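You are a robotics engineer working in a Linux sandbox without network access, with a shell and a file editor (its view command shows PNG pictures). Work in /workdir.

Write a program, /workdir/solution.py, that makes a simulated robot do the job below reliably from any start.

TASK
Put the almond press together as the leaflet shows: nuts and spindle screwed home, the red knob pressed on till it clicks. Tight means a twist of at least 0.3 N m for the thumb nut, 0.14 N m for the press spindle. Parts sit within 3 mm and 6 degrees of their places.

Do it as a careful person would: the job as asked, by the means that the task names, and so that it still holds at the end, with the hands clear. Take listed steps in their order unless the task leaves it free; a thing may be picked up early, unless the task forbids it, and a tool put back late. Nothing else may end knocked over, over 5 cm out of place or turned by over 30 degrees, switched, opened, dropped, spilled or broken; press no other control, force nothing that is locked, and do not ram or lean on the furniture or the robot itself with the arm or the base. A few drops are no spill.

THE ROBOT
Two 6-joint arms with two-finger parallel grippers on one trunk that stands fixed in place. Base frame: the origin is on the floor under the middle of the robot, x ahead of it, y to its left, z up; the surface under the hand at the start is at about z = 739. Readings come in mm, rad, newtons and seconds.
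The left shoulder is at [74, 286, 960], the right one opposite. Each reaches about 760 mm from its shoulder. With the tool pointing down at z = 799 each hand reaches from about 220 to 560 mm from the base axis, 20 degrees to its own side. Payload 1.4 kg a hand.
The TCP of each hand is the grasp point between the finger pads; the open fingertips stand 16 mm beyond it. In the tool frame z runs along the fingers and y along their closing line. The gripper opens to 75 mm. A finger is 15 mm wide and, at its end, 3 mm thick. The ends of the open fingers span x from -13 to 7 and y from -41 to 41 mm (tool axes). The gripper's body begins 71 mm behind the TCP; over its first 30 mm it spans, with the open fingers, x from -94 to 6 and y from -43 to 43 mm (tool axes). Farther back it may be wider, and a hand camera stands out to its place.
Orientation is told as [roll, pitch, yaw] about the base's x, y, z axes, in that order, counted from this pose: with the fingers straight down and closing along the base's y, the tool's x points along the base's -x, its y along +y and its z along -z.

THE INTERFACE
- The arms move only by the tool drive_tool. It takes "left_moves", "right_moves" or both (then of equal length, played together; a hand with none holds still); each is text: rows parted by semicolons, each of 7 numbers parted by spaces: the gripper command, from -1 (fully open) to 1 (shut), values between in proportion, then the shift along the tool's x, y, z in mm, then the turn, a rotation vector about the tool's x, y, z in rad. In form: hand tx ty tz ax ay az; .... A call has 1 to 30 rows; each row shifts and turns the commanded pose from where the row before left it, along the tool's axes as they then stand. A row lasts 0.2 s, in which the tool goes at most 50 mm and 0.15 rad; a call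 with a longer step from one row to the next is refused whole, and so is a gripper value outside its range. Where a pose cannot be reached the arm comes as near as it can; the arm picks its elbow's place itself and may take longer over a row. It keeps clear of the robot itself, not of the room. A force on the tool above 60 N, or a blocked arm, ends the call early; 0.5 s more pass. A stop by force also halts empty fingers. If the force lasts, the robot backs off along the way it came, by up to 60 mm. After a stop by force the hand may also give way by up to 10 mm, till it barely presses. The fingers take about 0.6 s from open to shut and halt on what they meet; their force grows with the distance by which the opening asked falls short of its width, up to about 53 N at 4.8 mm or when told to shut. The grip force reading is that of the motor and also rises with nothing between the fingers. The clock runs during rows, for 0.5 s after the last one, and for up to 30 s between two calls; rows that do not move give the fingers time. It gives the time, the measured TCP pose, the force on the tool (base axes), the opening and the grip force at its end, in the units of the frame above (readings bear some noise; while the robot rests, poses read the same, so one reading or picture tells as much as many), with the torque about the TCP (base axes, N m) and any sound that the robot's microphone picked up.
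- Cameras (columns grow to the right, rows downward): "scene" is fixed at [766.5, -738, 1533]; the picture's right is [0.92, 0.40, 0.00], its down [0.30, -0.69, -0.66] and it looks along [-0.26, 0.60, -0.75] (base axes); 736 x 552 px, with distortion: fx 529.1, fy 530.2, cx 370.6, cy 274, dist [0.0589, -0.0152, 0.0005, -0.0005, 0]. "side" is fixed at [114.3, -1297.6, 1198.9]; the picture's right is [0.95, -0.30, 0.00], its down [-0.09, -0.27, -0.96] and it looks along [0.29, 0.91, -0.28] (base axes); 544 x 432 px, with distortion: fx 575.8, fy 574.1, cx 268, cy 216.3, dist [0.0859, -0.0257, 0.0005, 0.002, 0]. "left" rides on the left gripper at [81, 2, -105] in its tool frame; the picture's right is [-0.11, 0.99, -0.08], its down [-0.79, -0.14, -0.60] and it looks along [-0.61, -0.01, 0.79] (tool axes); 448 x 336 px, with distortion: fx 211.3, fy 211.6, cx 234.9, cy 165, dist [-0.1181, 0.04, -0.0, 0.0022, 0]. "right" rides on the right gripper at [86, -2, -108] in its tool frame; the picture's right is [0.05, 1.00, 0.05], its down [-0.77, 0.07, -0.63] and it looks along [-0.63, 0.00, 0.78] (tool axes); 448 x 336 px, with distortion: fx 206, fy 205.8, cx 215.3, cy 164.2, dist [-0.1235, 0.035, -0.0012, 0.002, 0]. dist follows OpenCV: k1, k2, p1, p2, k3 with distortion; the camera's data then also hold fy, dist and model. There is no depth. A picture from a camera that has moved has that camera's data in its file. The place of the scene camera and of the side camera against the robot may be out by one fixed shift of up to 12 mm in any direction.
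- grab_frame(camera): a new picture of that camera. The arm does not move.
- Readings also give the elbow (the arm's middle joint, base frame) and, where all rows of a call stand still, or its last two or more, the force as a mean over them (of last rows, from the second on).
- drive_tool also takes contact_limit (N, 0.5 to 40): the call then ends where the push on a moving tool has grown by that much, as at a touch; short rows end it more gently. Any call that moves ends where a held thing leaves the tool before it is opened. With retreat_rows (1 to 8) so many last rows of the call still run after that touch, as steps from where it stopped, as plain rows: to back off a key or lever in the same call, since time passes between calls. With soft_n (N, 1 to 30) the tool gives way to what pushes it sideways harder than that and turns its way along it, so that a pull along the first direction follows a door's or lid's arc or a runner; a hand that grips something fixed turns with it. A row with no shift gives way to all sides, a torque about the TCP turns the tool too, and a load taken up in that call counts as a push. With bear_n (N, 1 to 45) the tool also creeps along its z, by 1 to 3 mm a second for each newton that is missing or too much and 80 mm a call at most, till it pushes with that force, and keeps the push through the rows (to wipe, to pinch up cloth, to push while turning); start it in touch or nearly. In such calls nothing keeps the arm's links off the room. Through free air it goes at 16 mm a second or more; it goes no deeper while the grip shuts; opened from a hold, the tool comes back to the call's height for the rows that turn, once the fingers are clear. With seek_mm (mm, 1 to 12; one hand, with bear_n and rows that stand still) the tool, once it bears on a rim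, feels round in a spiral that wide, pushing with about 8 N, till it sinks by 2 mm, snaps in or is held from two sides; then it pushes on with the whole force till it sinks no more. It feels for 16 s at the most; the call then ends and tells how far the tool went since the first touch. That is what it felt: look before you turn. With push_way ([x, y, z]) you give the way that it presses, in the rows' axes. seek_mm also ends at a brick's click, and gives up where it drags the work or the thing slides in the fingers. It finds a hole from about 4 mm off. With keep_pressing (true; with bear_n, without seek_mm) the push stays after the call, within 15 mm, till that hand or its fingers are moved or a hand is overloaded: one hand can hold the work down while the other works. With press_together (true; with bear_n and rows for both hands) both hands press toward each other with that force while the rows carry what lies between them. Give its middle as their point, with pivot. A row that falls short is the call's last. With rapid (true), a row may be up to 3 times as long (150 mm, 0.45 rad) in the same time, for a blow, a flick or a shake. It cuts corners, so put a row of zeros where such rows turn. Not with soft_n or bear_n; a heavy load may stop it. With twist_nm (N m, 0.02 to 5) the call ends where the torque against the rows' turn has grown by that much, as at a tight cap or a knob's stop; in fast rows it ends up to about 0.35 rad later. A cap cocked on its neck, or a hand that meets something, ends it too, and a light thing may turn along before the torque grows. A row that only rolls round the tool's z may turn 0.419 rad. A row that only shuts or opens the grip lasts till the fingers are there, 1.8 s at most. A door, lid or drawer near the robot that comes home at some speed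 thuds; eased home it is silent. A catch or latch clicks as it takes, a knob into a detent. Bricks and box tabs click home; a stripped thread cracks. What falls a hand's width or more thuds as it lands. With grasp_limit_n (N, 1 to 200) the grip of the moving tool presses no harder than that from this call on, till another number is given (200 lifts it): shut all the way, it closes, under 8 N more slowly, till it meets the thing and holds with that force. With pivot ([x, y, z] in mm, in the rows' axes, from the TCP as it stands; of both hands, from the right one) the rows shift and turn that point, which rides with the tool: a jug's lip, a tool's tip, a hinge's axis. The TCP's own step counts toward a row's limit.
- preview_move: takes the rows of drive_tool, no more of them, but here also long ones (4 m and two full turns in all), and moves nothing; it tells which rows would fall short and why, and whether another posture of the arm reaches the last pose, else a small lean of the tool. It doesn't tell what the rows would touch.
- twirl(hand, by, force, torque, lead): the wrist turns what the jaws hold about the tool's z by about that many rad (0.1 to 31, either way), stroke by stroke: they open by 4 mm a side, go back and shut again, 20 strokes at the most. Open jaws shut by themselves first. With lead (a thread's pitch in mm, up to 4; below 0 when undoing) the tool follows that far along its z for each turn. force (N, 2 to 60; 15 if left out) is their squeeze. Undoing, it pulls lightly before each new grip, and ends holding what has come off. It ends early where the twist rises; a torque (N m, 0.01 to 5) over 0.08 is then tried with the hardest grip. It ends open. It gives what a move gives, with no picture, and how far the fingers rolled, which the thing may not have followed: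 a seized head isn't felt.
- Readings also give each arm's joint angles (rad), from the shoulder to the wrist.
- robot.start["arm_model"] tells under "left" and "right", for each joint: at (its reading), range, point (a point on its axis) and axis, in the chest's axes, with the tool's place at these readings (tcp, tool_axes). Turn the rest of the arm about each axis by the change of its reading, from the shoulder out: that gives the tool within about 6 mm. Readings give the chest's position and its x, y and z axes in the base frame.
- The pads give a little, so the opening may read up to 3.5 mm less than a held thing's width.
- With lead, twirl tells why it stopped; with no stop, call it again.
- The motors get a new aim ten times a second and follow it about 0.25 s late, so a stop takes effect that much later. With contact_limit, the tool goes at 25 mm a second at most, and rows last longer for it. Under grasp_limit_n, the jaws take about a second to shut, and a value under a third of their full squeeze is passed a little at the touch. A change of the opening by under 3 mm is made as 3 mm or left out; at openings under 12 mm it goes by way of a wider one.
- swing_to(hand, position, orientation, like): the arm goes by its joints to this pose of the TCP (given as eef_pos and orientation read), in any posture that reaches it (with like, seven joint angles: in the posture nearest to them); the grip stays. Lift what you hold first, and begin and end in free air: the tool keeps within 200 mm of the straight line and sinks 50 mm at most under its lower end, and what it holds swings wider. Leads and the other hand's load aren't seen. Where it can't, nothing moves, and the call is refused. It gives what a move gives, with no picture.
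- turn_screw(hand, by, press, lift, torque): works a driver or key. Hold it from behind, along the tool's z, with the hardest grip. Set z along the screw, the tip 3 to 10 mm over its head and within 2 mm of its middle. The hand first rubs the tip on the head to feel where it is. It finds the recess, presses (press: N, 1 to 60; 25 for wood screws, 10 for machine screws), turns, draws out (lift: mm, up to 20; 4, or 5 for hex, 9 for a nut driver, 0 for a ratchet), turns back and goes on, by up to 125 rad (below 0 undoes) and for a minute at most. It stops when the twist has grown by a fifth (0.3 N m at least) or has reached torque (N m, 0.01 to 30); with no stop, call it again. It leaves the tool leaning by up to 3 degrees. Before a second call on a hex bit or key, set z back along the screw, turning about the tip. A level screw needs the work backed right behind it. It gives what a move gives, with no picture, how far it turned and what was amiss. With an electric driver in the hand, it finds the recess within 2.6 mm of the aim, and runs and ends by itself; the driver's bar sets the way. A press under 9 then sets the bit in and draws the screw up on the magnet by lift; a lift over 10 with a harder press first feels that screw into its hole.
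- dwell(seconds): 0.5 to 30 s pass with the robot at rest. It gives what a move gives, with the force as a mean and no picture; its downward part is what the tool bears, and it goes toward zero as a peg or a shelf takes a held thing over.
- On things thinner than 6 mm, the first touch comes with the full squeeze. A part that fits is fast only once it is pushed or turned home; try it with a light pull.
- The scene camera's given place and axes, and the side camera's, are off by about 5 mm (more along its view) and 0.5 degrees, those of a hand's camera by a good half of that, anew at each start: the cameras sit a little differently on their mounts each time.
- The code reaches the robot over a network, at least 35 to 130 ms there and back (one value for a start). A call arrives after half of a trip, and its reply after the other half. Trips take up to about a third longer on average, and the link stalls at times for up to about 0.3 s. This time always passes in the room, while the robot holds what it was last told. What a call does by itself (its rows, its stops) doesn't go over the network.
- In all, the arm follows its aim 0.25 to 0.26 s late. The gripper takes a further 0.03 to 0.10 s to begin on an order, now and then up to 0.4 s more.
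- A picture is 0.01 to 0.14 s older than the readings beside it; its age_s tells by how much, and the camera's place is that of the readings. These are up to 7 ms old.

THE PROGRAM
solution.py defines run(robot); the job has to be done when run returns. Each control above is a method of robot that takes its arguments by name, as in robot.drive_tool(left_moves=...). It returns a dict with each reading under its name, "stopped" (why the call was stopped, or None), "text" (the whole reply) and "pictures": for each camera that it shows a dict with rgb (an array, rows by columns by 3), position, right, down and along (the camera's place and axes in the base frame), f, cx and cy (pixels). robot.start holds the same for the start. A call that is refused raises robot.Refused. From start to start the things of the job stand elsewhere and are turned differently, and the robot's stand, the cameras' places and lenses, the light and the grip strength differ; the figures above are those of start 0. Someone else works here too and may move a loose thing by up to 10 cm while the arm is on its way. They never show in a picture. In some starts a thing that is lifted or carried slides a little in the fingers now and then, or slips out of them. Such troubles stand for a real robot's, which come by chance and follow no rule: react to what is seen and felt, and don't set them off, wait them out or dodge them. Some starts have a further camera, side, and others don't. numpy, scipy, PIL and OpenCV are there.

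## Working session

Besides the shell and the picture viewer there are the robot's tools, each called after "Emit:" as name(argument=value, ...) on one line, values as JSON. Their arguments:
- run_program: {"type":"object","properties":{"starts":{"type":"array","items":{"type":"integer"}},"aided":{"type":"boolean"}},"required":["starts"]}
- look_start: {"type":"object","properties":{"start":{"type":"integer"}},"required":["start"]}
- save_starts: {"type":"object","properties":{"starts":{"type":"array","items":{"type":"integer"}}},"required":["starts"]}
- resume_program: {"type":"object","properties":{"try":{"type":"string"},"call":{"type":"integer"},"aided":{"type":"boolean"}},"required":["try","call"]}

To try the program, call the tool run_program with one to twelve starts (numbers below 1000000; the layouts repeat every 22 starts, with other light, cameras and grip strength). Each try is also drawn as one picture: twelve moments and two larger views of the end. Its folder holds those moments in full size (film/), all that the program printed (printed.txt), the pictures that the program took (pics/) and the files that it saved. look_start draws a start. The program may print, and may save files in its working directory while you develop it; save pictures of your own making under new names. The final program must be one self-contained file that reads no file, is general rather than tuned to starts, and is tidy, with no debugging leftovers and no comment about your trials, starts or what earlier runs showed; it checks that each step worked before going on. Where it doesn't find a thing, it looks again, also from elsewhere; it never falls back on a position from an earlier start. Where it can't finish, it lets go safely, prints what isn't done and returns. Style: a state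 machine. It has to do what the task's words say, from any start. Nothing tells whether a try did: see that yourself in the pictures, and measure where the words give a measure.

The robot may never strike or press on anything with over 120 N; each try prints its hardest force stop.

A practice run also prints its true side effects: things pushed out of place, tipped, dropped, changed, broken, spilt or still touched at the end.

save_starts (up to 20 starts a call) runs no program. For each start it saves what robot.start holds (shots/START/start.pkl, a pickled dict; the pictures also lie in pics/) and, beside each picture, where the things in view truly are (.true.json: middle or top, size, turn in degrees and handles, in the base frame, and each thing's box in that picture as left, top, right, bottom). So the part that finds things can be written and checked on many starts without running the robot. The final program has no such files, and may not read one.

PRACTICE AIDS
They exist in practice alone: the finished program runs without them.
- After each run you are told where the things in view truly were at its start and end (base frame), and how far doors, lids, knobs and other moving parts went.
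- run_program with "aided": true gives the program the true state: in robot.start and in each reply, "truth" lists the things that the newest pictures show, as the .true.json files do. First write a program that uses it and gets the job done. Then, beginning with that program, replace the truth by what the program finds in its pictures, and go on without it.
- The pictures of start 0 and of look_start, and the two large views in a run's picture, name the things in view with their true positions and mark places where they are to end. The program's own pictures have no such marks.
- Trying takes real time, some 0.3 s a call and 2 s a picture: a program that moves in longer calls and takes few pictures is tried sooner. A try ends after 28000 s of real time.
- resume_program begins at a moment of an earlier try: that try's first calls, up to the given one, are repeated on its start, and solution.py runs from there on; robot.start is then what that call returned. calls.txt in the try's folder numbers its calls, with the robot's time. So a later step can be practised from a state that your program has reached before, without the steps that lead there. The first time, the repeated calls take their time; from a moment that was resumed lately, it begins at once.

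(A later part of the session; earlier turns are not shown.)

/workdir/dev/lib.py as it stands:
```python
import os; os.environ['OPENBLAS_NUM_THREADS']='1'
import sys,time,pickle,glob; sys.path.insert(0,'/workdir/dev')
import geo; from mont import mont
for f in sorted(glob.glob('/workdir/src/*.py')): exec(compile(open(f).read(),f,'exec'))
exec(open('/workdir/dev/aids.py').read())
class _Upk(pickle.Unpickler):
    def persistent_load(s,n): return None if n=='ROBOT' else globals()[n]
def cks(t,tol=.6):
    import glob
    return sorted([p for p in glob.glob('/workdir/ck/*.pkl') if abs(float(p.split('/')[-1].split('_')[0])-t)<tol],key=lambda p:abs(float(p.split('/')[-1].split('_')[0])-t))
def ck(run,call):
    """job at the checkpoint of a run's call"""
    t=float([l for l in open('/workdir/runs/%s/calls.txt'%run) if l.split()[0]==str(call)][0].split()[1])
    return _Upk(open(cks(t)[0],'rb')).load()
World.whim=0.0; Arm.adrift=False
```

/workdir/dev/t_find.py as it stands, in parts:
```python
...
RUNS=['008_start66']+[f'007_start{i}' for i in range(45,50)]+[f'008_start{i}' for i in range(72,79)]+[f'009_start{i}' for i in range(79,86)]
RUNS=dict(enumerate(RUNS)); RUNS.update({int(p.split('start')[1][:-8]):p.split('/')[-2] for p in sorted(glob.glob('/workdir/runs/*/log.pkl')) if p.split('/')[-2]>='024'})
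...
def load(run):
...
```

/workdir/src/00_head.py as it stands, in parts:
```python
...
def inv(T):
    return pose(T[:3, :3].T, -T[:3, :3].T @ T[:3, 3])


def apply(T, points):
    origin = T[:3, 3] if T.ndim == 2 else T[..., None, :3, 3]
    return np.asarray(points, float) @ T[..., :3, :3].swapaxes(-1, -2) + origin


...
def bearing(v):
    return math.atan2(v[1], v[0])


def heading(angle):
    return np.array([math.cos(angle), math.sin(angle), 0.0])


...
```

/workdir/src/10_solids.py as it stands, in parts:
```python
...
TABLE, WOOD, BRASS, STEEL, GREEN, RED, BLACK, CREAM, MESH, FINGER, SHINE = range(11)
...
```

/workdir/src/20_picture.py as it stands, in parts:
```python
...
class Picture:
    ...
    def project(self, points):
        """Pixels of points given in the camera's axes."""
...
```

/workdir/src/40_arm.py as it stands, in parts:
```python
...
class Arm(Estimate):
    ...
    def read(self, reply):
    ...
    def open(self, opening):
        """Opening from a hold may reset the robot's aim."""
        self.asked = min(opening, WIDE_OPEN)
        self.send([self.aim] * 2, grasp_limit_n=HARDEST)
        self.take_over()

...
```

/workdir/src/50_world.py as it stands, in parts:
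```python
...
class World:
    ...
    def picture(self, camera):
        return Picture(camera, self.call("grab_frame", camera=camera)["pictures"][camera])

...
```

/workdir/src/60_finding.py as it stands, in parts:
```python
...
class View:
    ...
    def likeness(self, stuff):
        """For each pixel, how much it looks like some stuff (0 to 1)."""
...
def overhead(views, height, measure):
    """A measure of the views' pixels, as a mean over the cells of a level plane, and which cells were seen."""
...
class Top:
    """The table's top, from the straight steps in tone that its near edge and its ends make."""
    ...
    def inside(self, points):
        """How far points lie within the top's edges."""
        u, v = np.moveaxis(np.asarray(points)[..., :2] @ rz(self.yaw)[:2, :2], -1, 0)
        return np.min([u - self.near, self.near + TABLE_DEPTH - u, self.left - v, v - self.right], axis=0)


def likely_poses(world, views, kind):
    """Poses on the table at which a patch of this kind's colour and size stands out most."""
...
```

View /workdir/runs/028_start114/ov0031_scene.jpg

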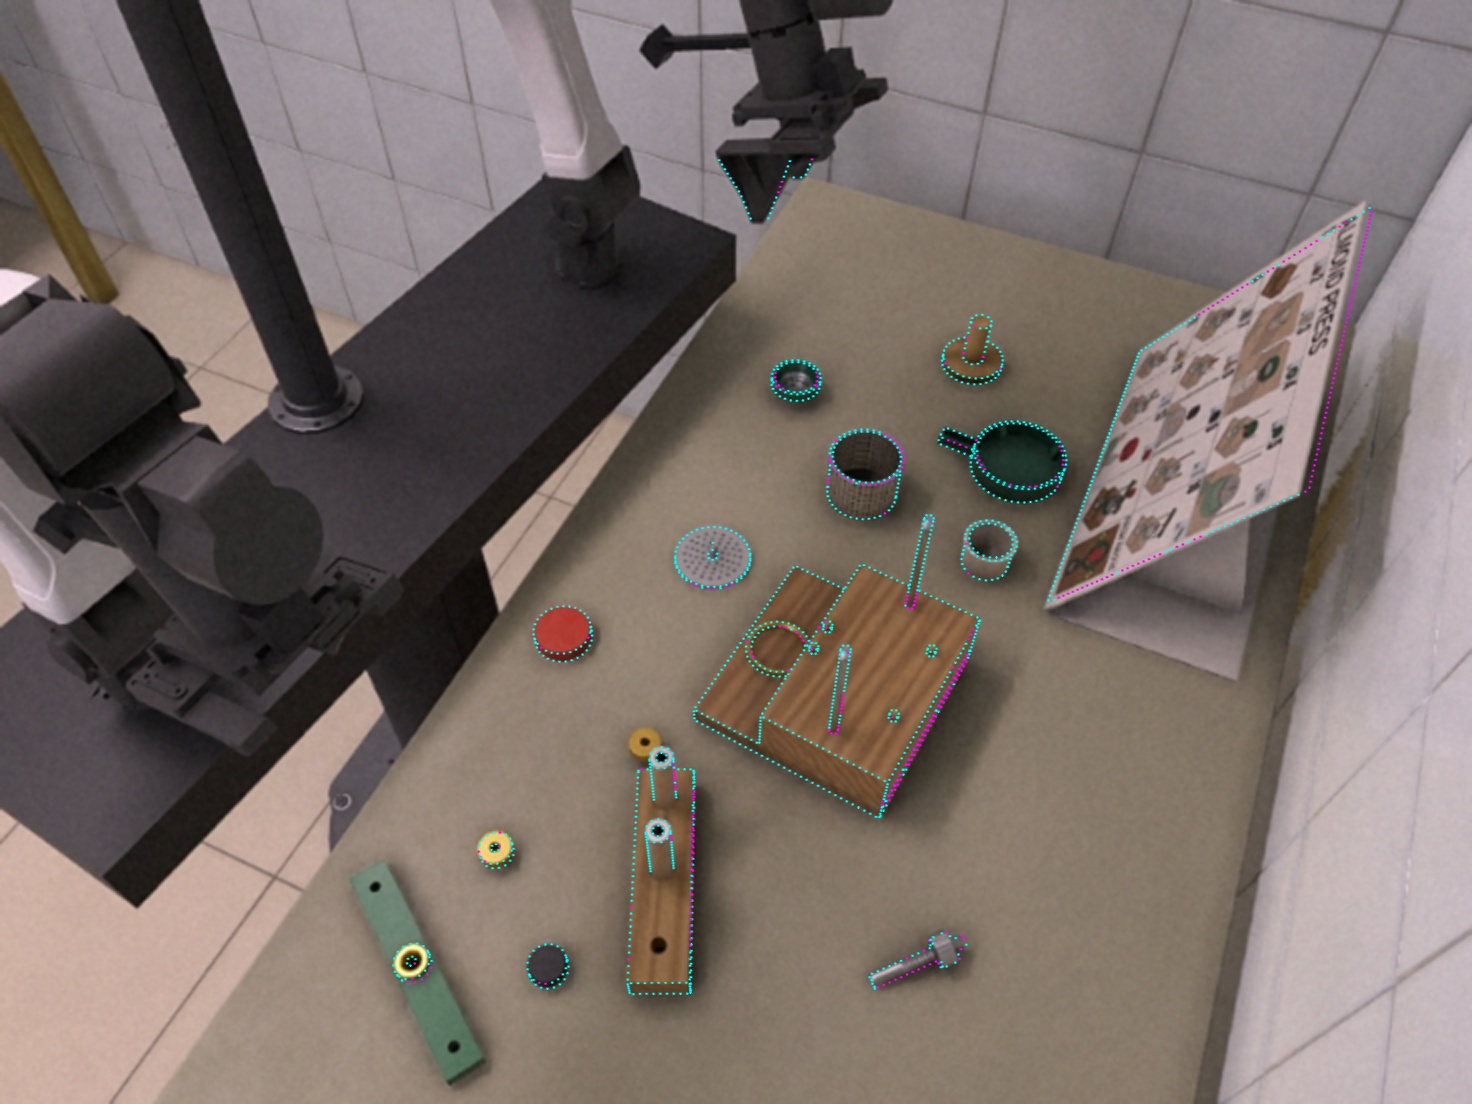

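```bash
cd /workdir && cat src/00_head.py src/15_shapes.py src/20_picture.py
```

```text
"""Puts the almond press together as its leaflet shows."""

import collections
import contextlib
import copy
import functools
import itertools
import math

import cv2
import numpy as np
from scipy import ndimage
from scipy.spatial import ConvexHull
from scipy.spatial.transform import Rotation

PI = math.pi
UP = np.array([0.0, 0.0, 1.0])


# ---------------------------------------------------------------- poses

def turn(axis, angle):
    """Rotations about x, y or z (0, 1, 2) by one angle or by an array of them."""
    i, j = (axis + 1) % 3, (axis + 2) % 3
    R = np.zeros(np.shape(angle) + (3, 3))
    R[..., axis, axis] = 1
    R[..., i, i] = R[..., j, j] = np.cos(angle)
    R[..., j, i] = np.sin(angle)
    R[..., i, j] = -R[..., j, i]
    return R


rx, ry, rz = (functools.partial(turn, axis) for axis in range(3))


def rot(vector):
    return cv2.Rodrigues(np.array(vector, float))[0]


def rotvec(R):
    return Rotation.from_matrix(R).as_rotvec()


def swing(a, b):
    """The least rotation that turns the unit vector a into b."""
    axis = np.cross(a, b)
    return rot(unit(axis) * math.atan2(norm(axis), a @ b))


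def pose(R=np.eye(3), p=(0, 0, 0)):
    T = np.zeros(np.broadcast_shapes(R.shape[:-2], np.shape(p)[:-1]) + (4, 4))
    T[..., :3, :3], T[..., :3, 3], T[..., 3, 3] = R, p, 1
    return T


def shift(x=0.0, y=0.0, z=0.0):
    return pose(p=(x, y, z))


def inv(T):
    return pose(T[:3, :3].T, -T[:3, :3].T @ T[:3, 3])


def apply(T, points):
    origin = T[:3, 3] if T.ndim == 2 else T[..., None, :3, 3]
    return np.asarray(points, float) @ T[..., :3, :3].swapaxes(-1, -2) + origin


def nudge(T, twist):
    """T shifted by twist[:3] and turned about its own origin by twist[3:], in outer axes."""
    return pose(rot(twist[3:]) @ T[:3, :3], T[:3, 3] + twist[:3])


def gap(A, B):
    """The twist that nudges A onto B."""
    return np.concatenate([B[:3, 3] - A[:3, 3], rotvec(B[:3, :3] @ A[:3, :3].T)])


def norm(v):
    return np.linalg.norm(v, axis=-1)


def unit(v):
    return v / (norm(v)[..., None] + 1e-12)


def wrap(angle, period=2 * PI):
    return (angle + period / 2) % period - period / 2


def bearing(v):
    return math.atan2(v[1], v[0])


def heading(angle):
    return np.array([math.cos(angle), math.sin(angle), 0.0])


def lean(T):
    """Angle between a pose's z axis and the vertical."""
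    return math.acos(np.clip(T[2, 2], -1, 1))
# ---------------------------------------------------------------- the kit, at its nominal size

# In the base's axes x runs from rod to rod and the cup's shelf lies toward -y.
AXIS_Y, ROD_X, RING_Y = 33.6, 75.0, -60.4
SHELF_Z, BLOCK_Z, ROD_Z = 19.5, 70.5, 199.0

SHAPES = {
    "base": [box(WOOD, (-95, 95), (-95, 95), (0, SHELF_Z)), box(WOOD, (-95, 95), (-26.3, 95), (SHELF_Z, BLOCK_Z)),
             Round(BRASS, 30.5, SHELF_Z + 0.5, SHELF_Z + 2.5, 25.5, (0, RING_Y), "high"),
             *[Round(STEEL, 3.8, BLOCK_Z, ROD_Z, at=(s * ROD_X, AXIS_Y)) for s in (-1, 1)],
             *[Round(BRASS, 3.8, BLOCK_Z, 78, at=(s * x, y)) for s in (-1, 1) for x, y in ((13.3, -18.9), (38.2, 72.2))]],
    "cup": [Round(CREAM, 23.3, 0, 33.5, 21, rims="low"), Round(CREAM, 25.5, 33.5, 35.8, 21.5, rims="high"),
            Round(CREAM, 22, 0, 3, rims="")],
    "strainer": [Round(GREEN, 27.3, 14, 24.3, 24), Round(STEEL, 24, 14, 15, rims=""), Round(STEEL, 15, 0, 14, rims="")],
    "pan": [Round(GREEN, 48.5, 0, 22, 45.5), Round(GREEN, 46, 0, 3, rims=""), box(GREEN, (-8, 8), (-87.6, -46), (0.3, 11))],
    "sieve": [Round(STEEL, 38.2, 0, 3.2), Round(STEEL, 4.5, 3.2, 19.8)],
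    "basket": [Round(MESH, 36.5, 0, 55, 35, rims="low"), Round(MESH, 38, 55, 57, 35, rims="high")],
    "ram": [Round(WOOD, 34.1, 0, 9.5), Round(WOOD, 11.4, 9.5, 64)],
    "cap": [Round(BLACK, 15.6, 0, 12.5)],
    "tube": [Round(STEEL, 9.5, 0, 100), hole(4.5, 100)],
    "yoke": [box(GREEN, (-93.9, 93.9), (-15.3, 15.3), (0, 12.5)), Round(BRASS, 12.6, 12.5, 19.5), hole(6, 19.5),
             hole(4.7, 12.5, (-ROD_X, 0)), hole(4.7, 12.5, (ROD_X, 0))],
    "nut": [Round(BRASS, 14, 6, 15.5), Round(BRASS, 8.5, 0, 6, rims="low"), hole(3.5, 15.5)],
    "spindle": [Round(STEEL, 5, 0, 28, rims="low"), Round(STEEL, 6, 28, 55.5, rims=""), Round(STEEL, 13.1, 55.5, 69.5),
                Round(STEEL, 4.5, 69.5, 79.5, rims="high")],
    "knob": [Round(RED, 27.3, 0, 14.5)],
    "holder": [box(WOOD, (-91, 91), (-24.1, 24.1), (0, 27.8)), hole(6, 27.8, (62.7, 0))],
    "leaflet": [Hull(CREAM, [(x, y, z) for x in (-210, 210) for y, z in ((0, 0), (163, 266), (168, 263), (5, 0))],
                     [(0, 4), (0, 1), (4, 5), (1, 5)]),
                box(CREAM, (-190, 190), (8, 190), (0, 2), False)],
}
# The flanks of the lying spindle mirror the table, so from afar only a grey core of it shows.
SPINDLE_CORE = [Round(SHINE, 5.5, -1, 55, rims="low"), Round(SHINE, 12, 55, 70), Round(SHINE, 4.5, 70, 80, rims="high")]


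def finger(s):
    tip = [(8.9, 0, 14.7), (8.9, s * 1.0, 14.7), (-6.5, 0, 14.7), (-6.5, s * 1.0, 14.7)]
    knee = [(8.9, 0, -14.6), (8.9, s * 6.4, -14.6), (-26.2, 0, -14.6), (-26.2, s * 4, -14.6)]
    root = [(8.9, s * 23.5, -56), (-44.7, 0, -42), *itertools.product((8.9, -60), (0, s * 24), (-70,))]
    return [Hull(FINGER, tip + knee, [(0, 2), (1, 5), (2, 6)]), Hull(FINGER, knee + root, [(1, 4), (2, 5)]),
            box(FINGER, (-96, -50), (0, s * 22), (-68, -54), False)]


FINGERS = {s: finger(s) for s in (-1, 1)}
PALM = [box(FINGER, (-94, 7), (-48, 48), (-100, -61), False), Round(FINGER, 30, -200, -100, at=(-44, 0)),
        box(FINGER, (-15, 65), (-8, 8), (-124, -108), False)]
HAND_CAMERA = [box(FINGER, (-13, 13), (-13, 13), (-26, -2), False)]
# ---------------------------------------------------------------- pictures

# Log colours are compared as lightness, redness and yellowness; hue counts more than shade.
OPPONENT = np.array([[0.33, 0.34, 0.33], [2.0, -2.0, 0.0], [1.0, 1.0, -2.0]], np.float32)
# Roughly how each stuff differs from a plain table top, in those terms.
TONES = np.array([
    [0.0, 0.0, 0.0], [-0.15, 0.3, 0.55], [0.05, 0.2, 1.2], [0.0, -0.1, -0.25], [-0.6, -0.85, -0.1],
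    [-0.5, 1.6, 0.7], [-0.9, -0.07, -0.2], [0.0, -0.03, -0.1], [-0.3, 0.05, 0.1], [-0.7, -0.08, -0.3],
    [0.7, 0.0, 0.0]])


class Picture:
    """One camera picture with its lens."""

    def __init__(self, camera, data):
        self.camera = camera
        self.rgb = cv2.GaussianBlur(np.asarray(data["rgb"], np.float32), (0, 0), 0.6) + 12
        self.size = np.array(self.rgb.shape[1::-1])
        self.focus = np.array([data["f"], data.get("fy", data["f"])])
        self.centre = np.array([data["cx"], data["cy"]])
        self.lens = np.array(data.get("dist", np.zeros(5)), float)
        axes = np.array([data["right"], data["down"], data["along"]], float).T
        self.told = pose(Rotation.from_matrix(axes).as_matrix(), data["position"])
        self.slope_cache = {}

    def project(self, points):
        """Pixels of points given in the camera's axes."""
        x, y = np.clip(points[..., :2] / np.maximum(points[..., 2:], 1.0), -3, 3).T
        k1, k2, p1, p2, k3 = self.lens
        r2 = x * x + y * y
        radial = 1 + r2 * (k1 + r2 * (k2 + r2 * k3))
        radial = np.where((r2 < 3) & (points[..., 2].T > 1), radial, 1e3)
        u = x * radial + 2 * p1 * x * y + p2 * (r2 + 2 * x * x)
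        v = y * radial + 2 * p2 * x * y + p1 * (r2 + 2 * y * y)
        return np.array([u, v]).T * self.focus + self.centre

    def rays(self, pixels):
        flat = (np.asarray(pixels, float).reshape(-1, 1, 2) - self.centre) / self.focus
        xy = cv2.undistortPoints(flat, np.eye(3), self.lens).reshape(-1, 2)
        return unit(np.column_stack([xy, np.ones(len(xy))]))

    def within(self, pixels, border=0):
        return ((pixels >= border) & (pixels <= self.size - 1 - border)).all(-1)

    def sample(self, pixels):
        return cv2.remap(self.rgb, pixels.astype(np.float32), None, cv2.INTER_LINEAR,
                         borderMode=cv2.BORDER_REPLICATE)

    def sheen(self):
        """The same view, with lightness standing for glints and for lack of tint. Polished steel stands out in it."""
        twin, tones = copy.copy(self), np.log(self.rgb) @ OPPONENT.T
        light, tint = tones[..., 0].copy(), cv2.GaussianBlur(tones @ np.float32([0, 1.1, 2.7]), (0, 0), 0.5)
        usual = cv2.medianBlur(np.uint8(np.clip(50 + 50 * tint, 0, 255)), 81) / np.float32(50) - 1
        glints = cv2.GaussianBlur(abs(light - cv2.GaussianBlur(light, (0, 0), 1.3)), (0, 0), 1.1)
        sheen = np.clip(usual - tint, -0.1, 1.0) + 0.7 * glints / (glints + 0.03)
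        twin.rgb, twin.slope_cache = np.dstack([np.exp(sheen)] * 3), {}
        return twin

    def slopes(self, blur):
        """Per pixel, the colour step of an edge across the columns and across the rows."""
        if blur not in self.slope_cache:
            tone = cv2.GaussianBlur(np.log(self.rgb) @ OPPONENT.T, (0, 0), blur)
            gain = math.hypot(blur, 1.2) * 2.5 / 8
            self.slope_cache[blur] = np.concatenate(
                [cv2.Sobel(tone, -1, *way, scale=gain) for way in ((1, 0), (0, 1))], axis=2)
        return self.slope_cache[blur]


class Outline:
    """The edge points of a body that show from a camera pose, and the colour step due at each."""

    def __init__(self, picture, camera, body, screens, spacing=3.0):
        self.picture, eye = picture, camera[:3, 3]
        if body.solids is SHAPES["spindle"] and lean(body.T) > 1 and norm(body.middle - eye) > 250:
            self.picture, body = picture.sheen, Body(SPINDLE_CORE, body.T, body.scale)
        self.pixel = norm(body.T[:3, 3] - eye) / picture.focus[0]
        points, tangents, curve = body.edges(eye, spacing * self.pixel)
        rays, ranges = unit(points - eye), norm(points - eye)
        across = np.cross(rays, tangents)
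        facing = np.flatnonzero((norm(across) > 0.25) & (cast([body], eye, rays, 0.3)[0] > ranges - 1.0))
        keep = facing[picture.within(picture.project(apply(inv(camera), points[facing])), 3)]
        keep = keep[cast(screens, eye, rays[keep], 0.3)[0] > ranges[keep] - 1.0]
        self.shown = len(keep) / max(len(facing), 1)
        bodies = [body, *screens]
        aside = unit(across[keep]) / picture.focus[0]
        probes = unit(np.vstack([rays[keep] + k * aside for k in (-1.3, 1.3, -3.5, 3.5)]))
        depth, stuff, face = (a.reshape(4, -1) for a in cast(bodies, eye, probes))
        differs = stuff[0] != stuff[1]
        jumps = depth[:2].max(0) > depth[:2].min(0) + 12 * self.pixel
        real = differs | jumps | (face[0] != face[1])
        if body.solids[0].stuff != FINGER:
            real &= ~((stuff == FINGER) & (depth < ranges[keep])).any(0)
        keep = keep[real]
        self.points = body.local(points[keep])
        self.tangents = tangents[keep] @ body.T[:3, :3]
        self.curve = curve[keep]
        self.stuff = stuff[:2, real]
        self.border = differs[real]
        due = TONES[self.stuff[1]] - TONES[self.stuff[0]]
        self.signed = norm(due) > 0.55
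        self.due = np.where(self.signed[:, None], unit(due), [1.0, 0.0, 0.0])
        self.place(camera, body)

    def __len__(self):
        return len(self.points)

    def place(self, camera, body):
        """Projects the points anew. `flow` is how their pixels move as they shift in the room."""
        self.world = apply(body.T, self.points * body.scale)
        seen = apply(inv(camera), self.world)
        self.pixels = self.picture.project(seen)
        self.flow = np.stack([(self.picture.project(seen + 0.05 * axis) - self.pixels) / 0.05
                              for axis in camera[:3, :3]], axis=2)
        along = unit(np.einsum("nij,nj->ni", self.flow, self.tangents @ body.T[:3, :3].T))
        self.normals = along[:, ::-1] * [-1, 1]

    def motion(self, about):
        """Pixel motion (n, 2, 6) for a twist of the body about a point."""
        return np.concatenate([self.flow, np.cross((self.world - about)[:, None], self.flow)], axis=2)

    def growth(self, about):
        """Pixel motion (n, 2, 1) as the body grows from a point."""
        return self.flow @ (self.world - about)[:, :, None]

    def score(self, pixels, blur, pick):
        """For trial pixels (trials, n, 2) of the picked points: how much each lies on a fitting edge."""
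        slopes = self.picture.slopes(blur)
        u, v = np.clip(np.rint(pixels).astype(int), 0, self.picture.size - 1).transpose(2, 0, 1)
        weights = (self.normals[pick, :, None] * self.due[pick, None, :]).reshape(-1, 6).astype(np.float32)
        step = np.einsum("tnc,nc->tn", slopes[v, u], weights)
        step = np.where(self.signed[pick], step, abs(step))
        return step / (abs(step) + 0.5)

    def merit(self, moved):
        """How well the border runs along edges once its pixels are moved, give or take a pixel."""
        jolts = np.array(list(itertools.product((-1, 0, 1), repeat=2)))[:, None]
        u, v = np.clip(np.rint(self.pixels + moved + jolts).astype(int), 0, self.picture.size - 1).transpose(2, 0, 1)
        slopes = self.picture.slopes(1.0)[v, u].reshape(9, -1, 2, 3)
        across, along = (np.einsum("tnic,ni->tnc", slopes, way) for way in (self.normals, self.normals[:, ::-1] * [1, -1]))
        step = np.where(self.signed, (across * self.due).sum(-1), norm(across))
        return ((step - norm(along)) / (norm(across) + norm(along) + 0.1))[:, self.border].mean(1).max()

    def match(self, reach):
        """Per point: how far along its normal the picture's edge lies, and how clear it is (0 to 1)."""
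        offsets = np.arange(-reach - 1, reach + 1.01, 0.5)
        line = self.pixels[:, None] + offsets[:, None] * self.normals[:, None]
        along = (self.normals[:, ::-1] * [1, -1])[:, None]
        colours = sum(self.picture.sample(line + k * along) for k in (-1.1, 0, 1.1)) / 3
        level = colours[:, abs(offsets) < 2.6].mean(1, keepdims=True)
        steps = 3 * ((colours[:, 2:] - colours[:, :-2]) / level) @ OPPONENT.T
        strength = np.where(self.signed[:, None], np.einsum("nkc,nc->nk", steps, self.due), norm(steps))
        before, here, after = strength[:, :-2], strength[:, 1:-1], strength[:, 2:]
        offsets = offsets[2:-2]
        merit = np.where((here >= before) & (here > after), here, 0) * np.exp(-(offsets / reach) ** 2)
        at = (np.arange(len(merit)), merit.argmax(1))
        bend = np.minimum(before[at] - 2 * here[at] + after[at], -1e-6)
        offset = offsets[at[1]] + np.clip(0.25 * (before[at] - after[at]) / bend, -0.25, 0.25)
        clear = np.where(merit[at] > 0, np.clip((here[at] - 0.08) / 0.3, 0, 1), 0)
        return offset, clear


def best_draw(outlines, motions, rng, roam=np.inf):
    """Searches errors of unit spread for those that lay the outlines best on the picture's edges.

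    motions[i] (n, 2, d) is the pixel motion of outlines[i] for each of the d errors.
    The search spreads by `roam` pixels at most.
    """
    picks = []
    for outline in outlines:
        border = np.flatnonzero(outline.border)
        picks.append(rng.permutation(border)[:int(8 + 3 * math.sqrt(len(border)))])
    stacked = np.vstack([np.vstack(motion[pick]) for motion, pick in zip(motions, picks)])
    sway, ways = np.linalg.eigh(2 * stacked.T @ stacked / len(stacked))
    sway, ways = np.sqrt(sway[sway > 1.5]), ways[:, sway > 1.5]
    if not len(sway) or not roam:
        return np.zeros(len(ways))
    motions = [np.vstack(motion[pick] @ ways).T for motion, pick in zip(motions, picks)]
    roams = np.minimum(sway, roam)
    crowd = np.prod(1 + roams / 2)
    trials = 1.2 * roams / sway * rng.standard_normal((int(np.clip(60 * crowd, 100, 4000)), len(sway)))
    for blur in (4.0, 4.0, 2.0, 2.0, 1.0, 1.0)[0 if crowd > 100 else 2 if crowd > 20 else 4:]:
        merit = sum(o.score(o.pixels[pick] + (trials @ motion).reshape(len(trials), -1, 2), blur, pick).sum(1)
                    for o, motion, pick in zip(outlines, motions, picks)) / (len(stacked) / 2)
        best = trials[np.argsort(0.002 * (trials ** 2).sum(1) - merit)[:15]]
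        jitter = rng.standard_normal((60 * min(len(sway), 5), len(sway))) * np.minimum(0.5 * blur / sway, 0.5)
        trials = np.vstack([best, np.repeat(best, len(jitter) // 15, axis=0) + jitter])
    return ways @ best[0]
```

```bash
cd /workdir && cat src/50_world.py src/30_belief.py; cat dev/aids.py
```

```text
# ---------------------------------------------------------------- the room as the cameras show it

def flat(across, turn=0.0, height=0.05, tip=0.0):
    """Sigmas of a pose that is mostly free in the level plane."""
    return np.array([across, across, height, tip, tip, turn])


STAND = Body([box(FINGER, (-140, 172), (-445, 445), (815, 863), False), Round(FINGER, 35, 860, 1600, at=(-40, 0)),
              *(Round(FINGER, 45, 860, 990, at=at[:2]) for at in SHOULDER.values())], np.eye(4))


class Thing(Frame):
    """A thing of the kit. It rides on the table, on the press's base or on a hand."""

    def __init__(self, world, kind):
        super().__init__(world.belief, world.table, np.eye(4), np.zeros(6))
        self.kind = kind
        self.scale = Estimate(world.belief, np.ones(1), [0.04]) if kind == "leaflet" else world.scale
        self.found = False
        self.seat = None

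    @property
    def at(self):
        return self.T[:3, 3]

    def body(self, T=None):
        return Body(SHAPES[self.kind], self.T if T is None else T, self.scale.value[0])

    def play(self, point, sigmas):
        """Modes of error for shifts, and for turns about a point of the parent's frame."""
        return pose_twists(np.eye(3), point - self.value[:3, 3]) * sigmas

    def point(self, x=0.0, y=0.0, z=0.0):
        """The thing's pose, shifted by nominal lengths along its own axes."""
        return self.T @ pose(p=self.scale.value * [x, y, z])


class Finger:
    """Lets a finger be measured like a thing, which tells how its hand's camera sits."""

    def __init__(self, arm, s):
        self.arm, self.s, self.twists, self.scale = arm, s, arm.twists, None

    def body(self):
        return Body(FINGERS[self.s], self.arm.T @ shift(y=self.s * self.arm.opening / 2))


class Sighting:
    """One thing in one picture."""

    def __init__(self, thing, picture, camera, screens):
        self.thing, self.picture = thing, picture
        body = thing.body()
        others = [b for b in screens if b.solids is not body.solids or norm(b.T[:3, 3] - body.T[:3, 3]) > 1e-6]
        self.outline = Outline(picture, camera, body, others)

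    def link(self, camera_twists):
        """How the thing's twist against the camera, and its size, follow from the filter's errors."""
        twists = self.thing.twists() - camera_twists
        return np.vstack([twists, self.thing.scale.link([[1.0]]) if self.thing.scale else 0 * twists[:1]])

    def motion(self, camera):
        """Pixel motion (n, 2, 7) for that twist and size."""
        body, outline = self.thing.body(), self.outline
        outline.place(camera, body)
        return np.dstack([outline.motion(np.zeros(3)), outline.growth(body.T[:3, 3])])

    def evidence(self, camera, reach):
        """Normal equations for them. Each edge as a whole may seem a little off, and so may the thing."""
        outline, motion = self.outline, self.motion(camera)
        offset, clear = outline.match(reach)
        weight = 4 * clear * np.where(outline.border, 1, 0.3) / (1 + (offset / (0.4 * reach)) ** 2)
        curves = outline.curve[:, None] == np.unique(outline.curve)
        doubts = np.hstack([curves * math.hypot(0.35, 0.3 / outline.pixel), 0.15 * outline.normals])
        rows = np.column_stack([np.einsum("ni,nid->nd", outline.normals, motion), offset, doubts])
        H = rows.T @ (rows * weight[:, None])
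        H = H[:8, :8] - H[:8, 8:] @ np.linalg.solve(H[8:, 8:] + np.eye(len(H) - 8), H[8:, :8])
        return H[:7, :7], H[:7, 7]

    def quality(self, camera, within=1.2):
        """The share of the outline that lies on an edge of the picture."""
        self.outline.place(camera, self.thing.body())
        offset, clear = self.outline.match(within + 0.8)
        return float(np.mean(((abs(offset) < within) & (clear > 0.25))[self.outline.border]))


class World:
    """The robot, its cameras and the things, kept up to date from readings and pictures."""

    def __init__(self, robot):
        self.robot, start = robot, robot.start
        self.rng = np.random.default_rng(1)
        self.whim = 0.0  # how much chance weighs in the choice of grips, so that a failed one is not tried over and over
        self.belief = Belief()
        self.scale = Estimate(self.belief, np.ones(1), [0.025])
        self.table = Frame(self.belief, None, shift(z=739), flat(0, height=8))
        self.arms = {side: Arm(self, side, start) for side in SHOULDER}
        self.fixed = [name for name in ("scene", "side") if name in start["pictures"]]
        self.cameras = {side: arm.camera for side, arm in self.arms.items()}
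        for name in self.fixed:
            told = Picture(name, start["pictures"][name]).told
            self.cameras[name] = Frame(self.belief, None, told, [7, 7, 7, 0.007, 0.007, 0.007])
        self.things = [Thing(self, kind) for kind in [*SHAPES, "tube", "nut"]]
        self.reply, self.heard = start, ""
        self.top, self.walls = None, []

    def call(self, control, **arguments):
        try:
            reply = getattr(self.robot, control)(**arguments)
        except self.robot.Refused as refusal:
            raise Trouble(f"{control} was refused: {refusal}") from refusal
        if control != "grab_frame":
            self.heard += reply["text"]
            self.read(reply)
        return reply

    def read(self, reply):
        self.reply = reply
        for arm in self.arms.values():
            arm.read(reply)

    def picture(self, camera):
        return Picture(camera, self.call("grab_frame", camera=camera)["pictures"][camera])

    def all(self, kind):
        return [thing for thing in self.things if thing.kind == kind]

    def the(self, kind):
        return self.all(kind)[0]

    def known(self):
        return [thing for thing in self.things if thing.found and (not thing.seat or thing.parent.found)]

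    def other(self, arm):
        return next(other for other in self.arms.values() if other is not arm)

    @property
    def size(self):
        return self.scale.value[0]

    @property
    def level(self):
        return self.table.T[2, 3]

    def robot_bodies(self):
        return [STAND, *(body for arm in self.arms.values() for body in arm.bodies())]

    def sightings(self, picture, things):
        camera = self.cameras[picture.camera].T
        screens = [thing.body() for thing in self.known()] + self.robot_bodies()
        sightings = [Sighting(thing, picture, camera, screens) for thing in things]
        return [sighting for sighting in sightings if sighting.outline.border.sum() >= 6]

    def fit(self, picture, things, least=0.4, roam=np.inf):
        """Lays the things' outlines on the picture and learns from those that fit at `least` so well.

        Returns the quality of the fit for each thing that ought to show.
        """
        belief, camera = self.belief, self.cameras[picture.camera]
        sightings = self.sightings(picture, things)
        if not sightings:
            return {}
        saved, twists = belief.save(), camera.twists()
        links = [s.link(twists) for s in sightings]
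        modes = belief.modes(np.vstack(links))
        motions = [s.motion(camera.T) @ (link @ modes) for s, link in zip(sightings, links)]
        drawn = best_draw([s.outline for s in sightings], motions, self.rng, roam)
        belief.correct(modes @ drawn)
        qualities = {}
        for reaches, within in (((4, 3), 1.8), ((2, 1.5, 1.5), 1.2)):
            sightings, twists = self.sightings(picture, [s.thing for s in sightings]), camera.twists()
            links = [s.link(twists) @ modes for s in sightings]
            for reach in reaches:
                H, g, eye = np.eye(len(drawn)), -drawn, camera.T
                for sighting, link in zip(sightings, links):
                    matrix, vector = sighting.evidence(eye, reach)
                    H, g = H + link.T @ matrix @ link, g + link.T @ vector
                step = np.linalg.solve(H, g)
                drawn = drawn + step
                belief.correct(modes @ step)
            qualities.update({s.thing: s.quality(camera.T, within) for s in sightings})
            sightings = [s for s in sightings if qualities[s.thing] >= least]
            if not sightings:
                belief.restore(saved)
                return qualities
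        belief.spread -= modes @ (np.eye(len(H)) - np.linalg.inv(H)) @ modes.T
        return qualities

    def anchor(self, picture, but=(), roam=np.inf):
        """Settles where the picture was taken from, by the things that are nearest in it."""
        camera = self.cameras[picture.camera].T
        things = [thing for thing in self.known() if thing not in but and thing.kind != "leaflet"
                  and picture.within(picture.project(apply(inv(camera), thing.at)), -100)]
        things.sort(key=lambda thing: (thing.kind != "base") * norm(thing.at - camera[:3, 3]))
        return self.fit(picture, things[:16 if picture.camera in self.fixed else 9], 0.45, roam)

    def track(self, picture, thing, doubts):
        """Measures a thing that may have shifted, trying ever wider doubts. None if it is hidden."""
        start = self.belief.save()
        best, outcome = None, start
        for sigmas in doubts:
            self.belief.restore(start)
            thing.loosen(sigmas)
            quality = self.fit(picture, [thing]).get(thing)
            if quality is not None and (best is None or quality > best + 0.1):
                best, outcome = quality, self.belief.save() if quality >= 0.4 else start
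            if best is None or best > 0.85:
                break
        self.belief.restore(outcome)
        return best
# ---------------------------------------------------------------- what is known, and how well

class Belief:
    """A Kalman filter. Each member has a `value` and owns a `span` of the errors."""

    def __init__(self):
        self.members = []
        self.spread, self.first_sigmas = np.zeros((0, 0)), np.zeros(0)

    def __len__(self):
        return len(self.spread)

    def correct(self, errors):
        for member in self.members:
            member.correct(errors[member.span])

    def save(self):
        return [member.value for member in self.members], self.spread.copy()

    def restore(self, saved):
        for member, value in zip(self.members, saved[0]):
            member.value = value
        self.spread = saved[1].copy()

    def fade(self):
        """Halves the weight of all that has been measured."""
        known = np.flatnonzero(self.first_sigmas)
        rows = 2 * self.spread[known]
        self.spread = 2 * self.spread - rows.T @ np.linalg.solve(rows[:, known] + 2 * np.diag(self.first_sigmas[known] ** 2), rows)

    def modes(self, link):
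        """Independent errors of unit spread, as columns, that account for all that `link` measures."""
        values, axes = np.linalg.eigh(self.spread)
        root = axes * np.sqrt(np.maximum(values, 0))
        _, sizes, ways = np.linalg.svd(link @ root, full_matrices=False)
        return root @ ways[sizes > 1e-6].T


class Estimate:
    """Some numbers in the filter."""

    def __init__(self, belief, value, sigmas):
        self.belief, self.value = belief, value
        self.span = slice(len(belief), len(belief) + len(sigmas))
        belief.members.append(self)
        belief.spread, belief.first_sigmas = np.pad(belief.spread, (0, len(sigmas))), np.append(belief.first_sigmas, sigmas)
        self.loosen(sigmas)

    def correct(self, error):
        self.value = self.value + error

    def loosen(self, sigmas, keep=1.0):
        """Keeps a share of the old error and adds a new one, given by its sigmas or by its modes as columns."""
        spread, keep = self.belief.spread, np.broadcast_to(keep, len(sigmas))
        spread[self.span] *= keep[:, None]
        spread[:, self.span] *= keep
        modes = np.diag(sigmas) if np.ndim(sigmas) == 1 else sigmas
        spread[self.span, self.span] += modes @ modes.T

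    def link(self, columns):
        """Columns for this estimate's errors, set among zeros for all the others."""
        whole = np.zeros((len(columns), len(self.belief)))
        whole[:, self.span] = columns
        return whole


def turn_twists(points, axes):
    """Twists about the origin, as columns, of unit turns about lines."""
    return np.vstack([np.cross(points, axes).T, axes.T])


def pose_twists(axes, point):
    return np.hstack([np.vstack([axes, 0 * axes]), turn_twists(point, axes.T)])


class Frame(Estimate):
    """A pose in a parent frame."""

    def __init__(self, belief, parent, local, sigmas):
        super().__init__(belief, local, sigmas)
        self.parent = parent

    @property
    def T(self):
        return self.parent.T @ self.value if self.parent else self.value

    def correct(self, error):
        self.value = nudge(self.value, error)

    def twists(self):
        if not self.parent:
            return self.link(pose_twists(np.eye(3), self.T[:3, 3]))
        return self.parent.twists() + self.link(pose_twists(self.parent.T[:3, :3], self.T[:3, 3]))

    def put(self, parent, T, sigmas):
        """Starts afresh at the pose T in the room, riding on `parent` from now on."""
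        self.parent, self.value = parent, inv(parent.T) @ T
        self.loosen(sigmas, keep=0.0)
np.set_printoptions(precision=2,suppress=True,linewidth=200)
KIND={'press base':'base','catch cup':'cup','cup strainer':'strainer','drip pan':'pan','sieve plate':'sieve','pulp basket':'basket','press ram':'ram','thrust cap':'cap','press yoke':'yoke','spacer tube':'tube','press spindle':'spindle','press knob':'knob','thumb nut':'nut','spindle holder':'holder','almond press leaflet':'leaflet'}
HEIGHT=dict(base=200,cup=36.7,strainer=24.9,pan=23,sieve=20.2,basket=57.6,ram=65.3,cap=13.4,yoke=20.2,tube=100.7,spindle=79.7,knob=15.3,nut=16.3,holder=28.8,leaflet=266)
def centre(t,T=None): return apply(t.T if T is None else T,t.scale.value*[0,dict(pan=-19.7,leaflet=96).get(t.kind,0),HEIGHT[t.kind]/2])
def terr(t,truth,T=None):
    c=[centre(t,T)-x['centre'] for x in truth if KIND.get(x['name'])==t.kind]
    return min(c,key=norm) if c else np.full(3,np.nan)
def overlay(w,pic,z=2,things=None):
    im=cv2.resize(np.clip(pic.rgb-12,0,255).astype('uint8'),None,fx=z,fy=z,interpolation=cv2.INTER_CUBIC)
    for s in w.sightings(pic,(things or w.known())+[Finger(a,s) for a in w.arms.values() for s in(-1,1)]):
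        o=s.outline; off,cl=o.match(2)
        for u,f,c in zip(o.pixels,off,cl): cv2.circle(im,tuple(np.rint(((u+.5)*z-.5)*16).astype(int)),10,(0,255,255) if abs(f)<1.2 and c>.25 else (255,0,255),-1,cv2.LINE_AA,4)
    return im
```

```bash
cd /workdir && cat > /tmp/t1.py <<'E'
import sys; sys.argv=['x']
exec(open('/workdir/dev/t_find.py').read())
w,V,TH=load(RUNS[114])
S=[v for v in V if v.picture.camera=='scene']
w.top=Top([v for v in V if v.picture.camera!='side'])
print('top',w.top.yaw,w.top.near,w.top.left,w.top.right)
y=[t for t in TH if t['name']=='press yoke'][0]; print(y)
print('inside',w.top.inside(np.array(y['centre'])))
for p,T in likely_poses(w,S,'yoke'): print(round(float(p),2),T[:2,3],np.degrees(bearing(T[:3,0])).round())
like,seen=overhead(S,10,lambda v:v.likeness(GREEN))
ims=[]
for v in S:
    px=v.picture.project(apply(inv(v.camera),np.array(y['centre'])+30*heading(np.radians(y['yaw'])))).astype(int); print(px,v.tones[px[1],px[0]])
    ims.append(np.hstack([np.clip(v.picture.rgb-12,0,255),np.dstack([255*v.likeness(GREEN)]*3)]))
im=np.vstack(ims).astype('uint8')
o=np.dstack([255*like,255*like,100*seen]).astype('uint8'); o=cv2.resize(o,None,fx=2,fy=2); im[-o.shape[0]:,:o.shape[1]]=o
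cv2.imwrite('/workdir/v/a.png',im[...,::-1])
E
python3 /tmp/t1.py
```

```text
top 0.10471975511965978 185.0 720.0 -585.0
{'name': 'press yoke', 'centre': [351.0, -349.0, 747.0], 'size': [186.0, 30.0, 20.0], 'yaw': 155.0, 'tilt': 0, 'foot_top_z': [737.0, 757.0], 'box': [419, 200, 458, 232]}
inside 127.59675159385284
0.13 [ 445. -375.] 0.0
0.12 [530. 410.] 15.0
0.14 [530. 425.] 30.0
0.1 [520. 435.] 45.0
0.1 [560. 400.] 60.0
0.09 [565. 420.] 75.0
0.09 [615.  55.] 90.0
0.08 [545. 420.] 105.0
0.1 [ 420. -420.] 120.0
0.19 [ 425. -410.] 135.0
0.27 [ 435. -400.] 150.0
0.23 [ 440. -390.] 165.0
[205 468] [-0.03 -0.45 -0.25]
[205 468] [-0.2  -0.6  -0.29]
```

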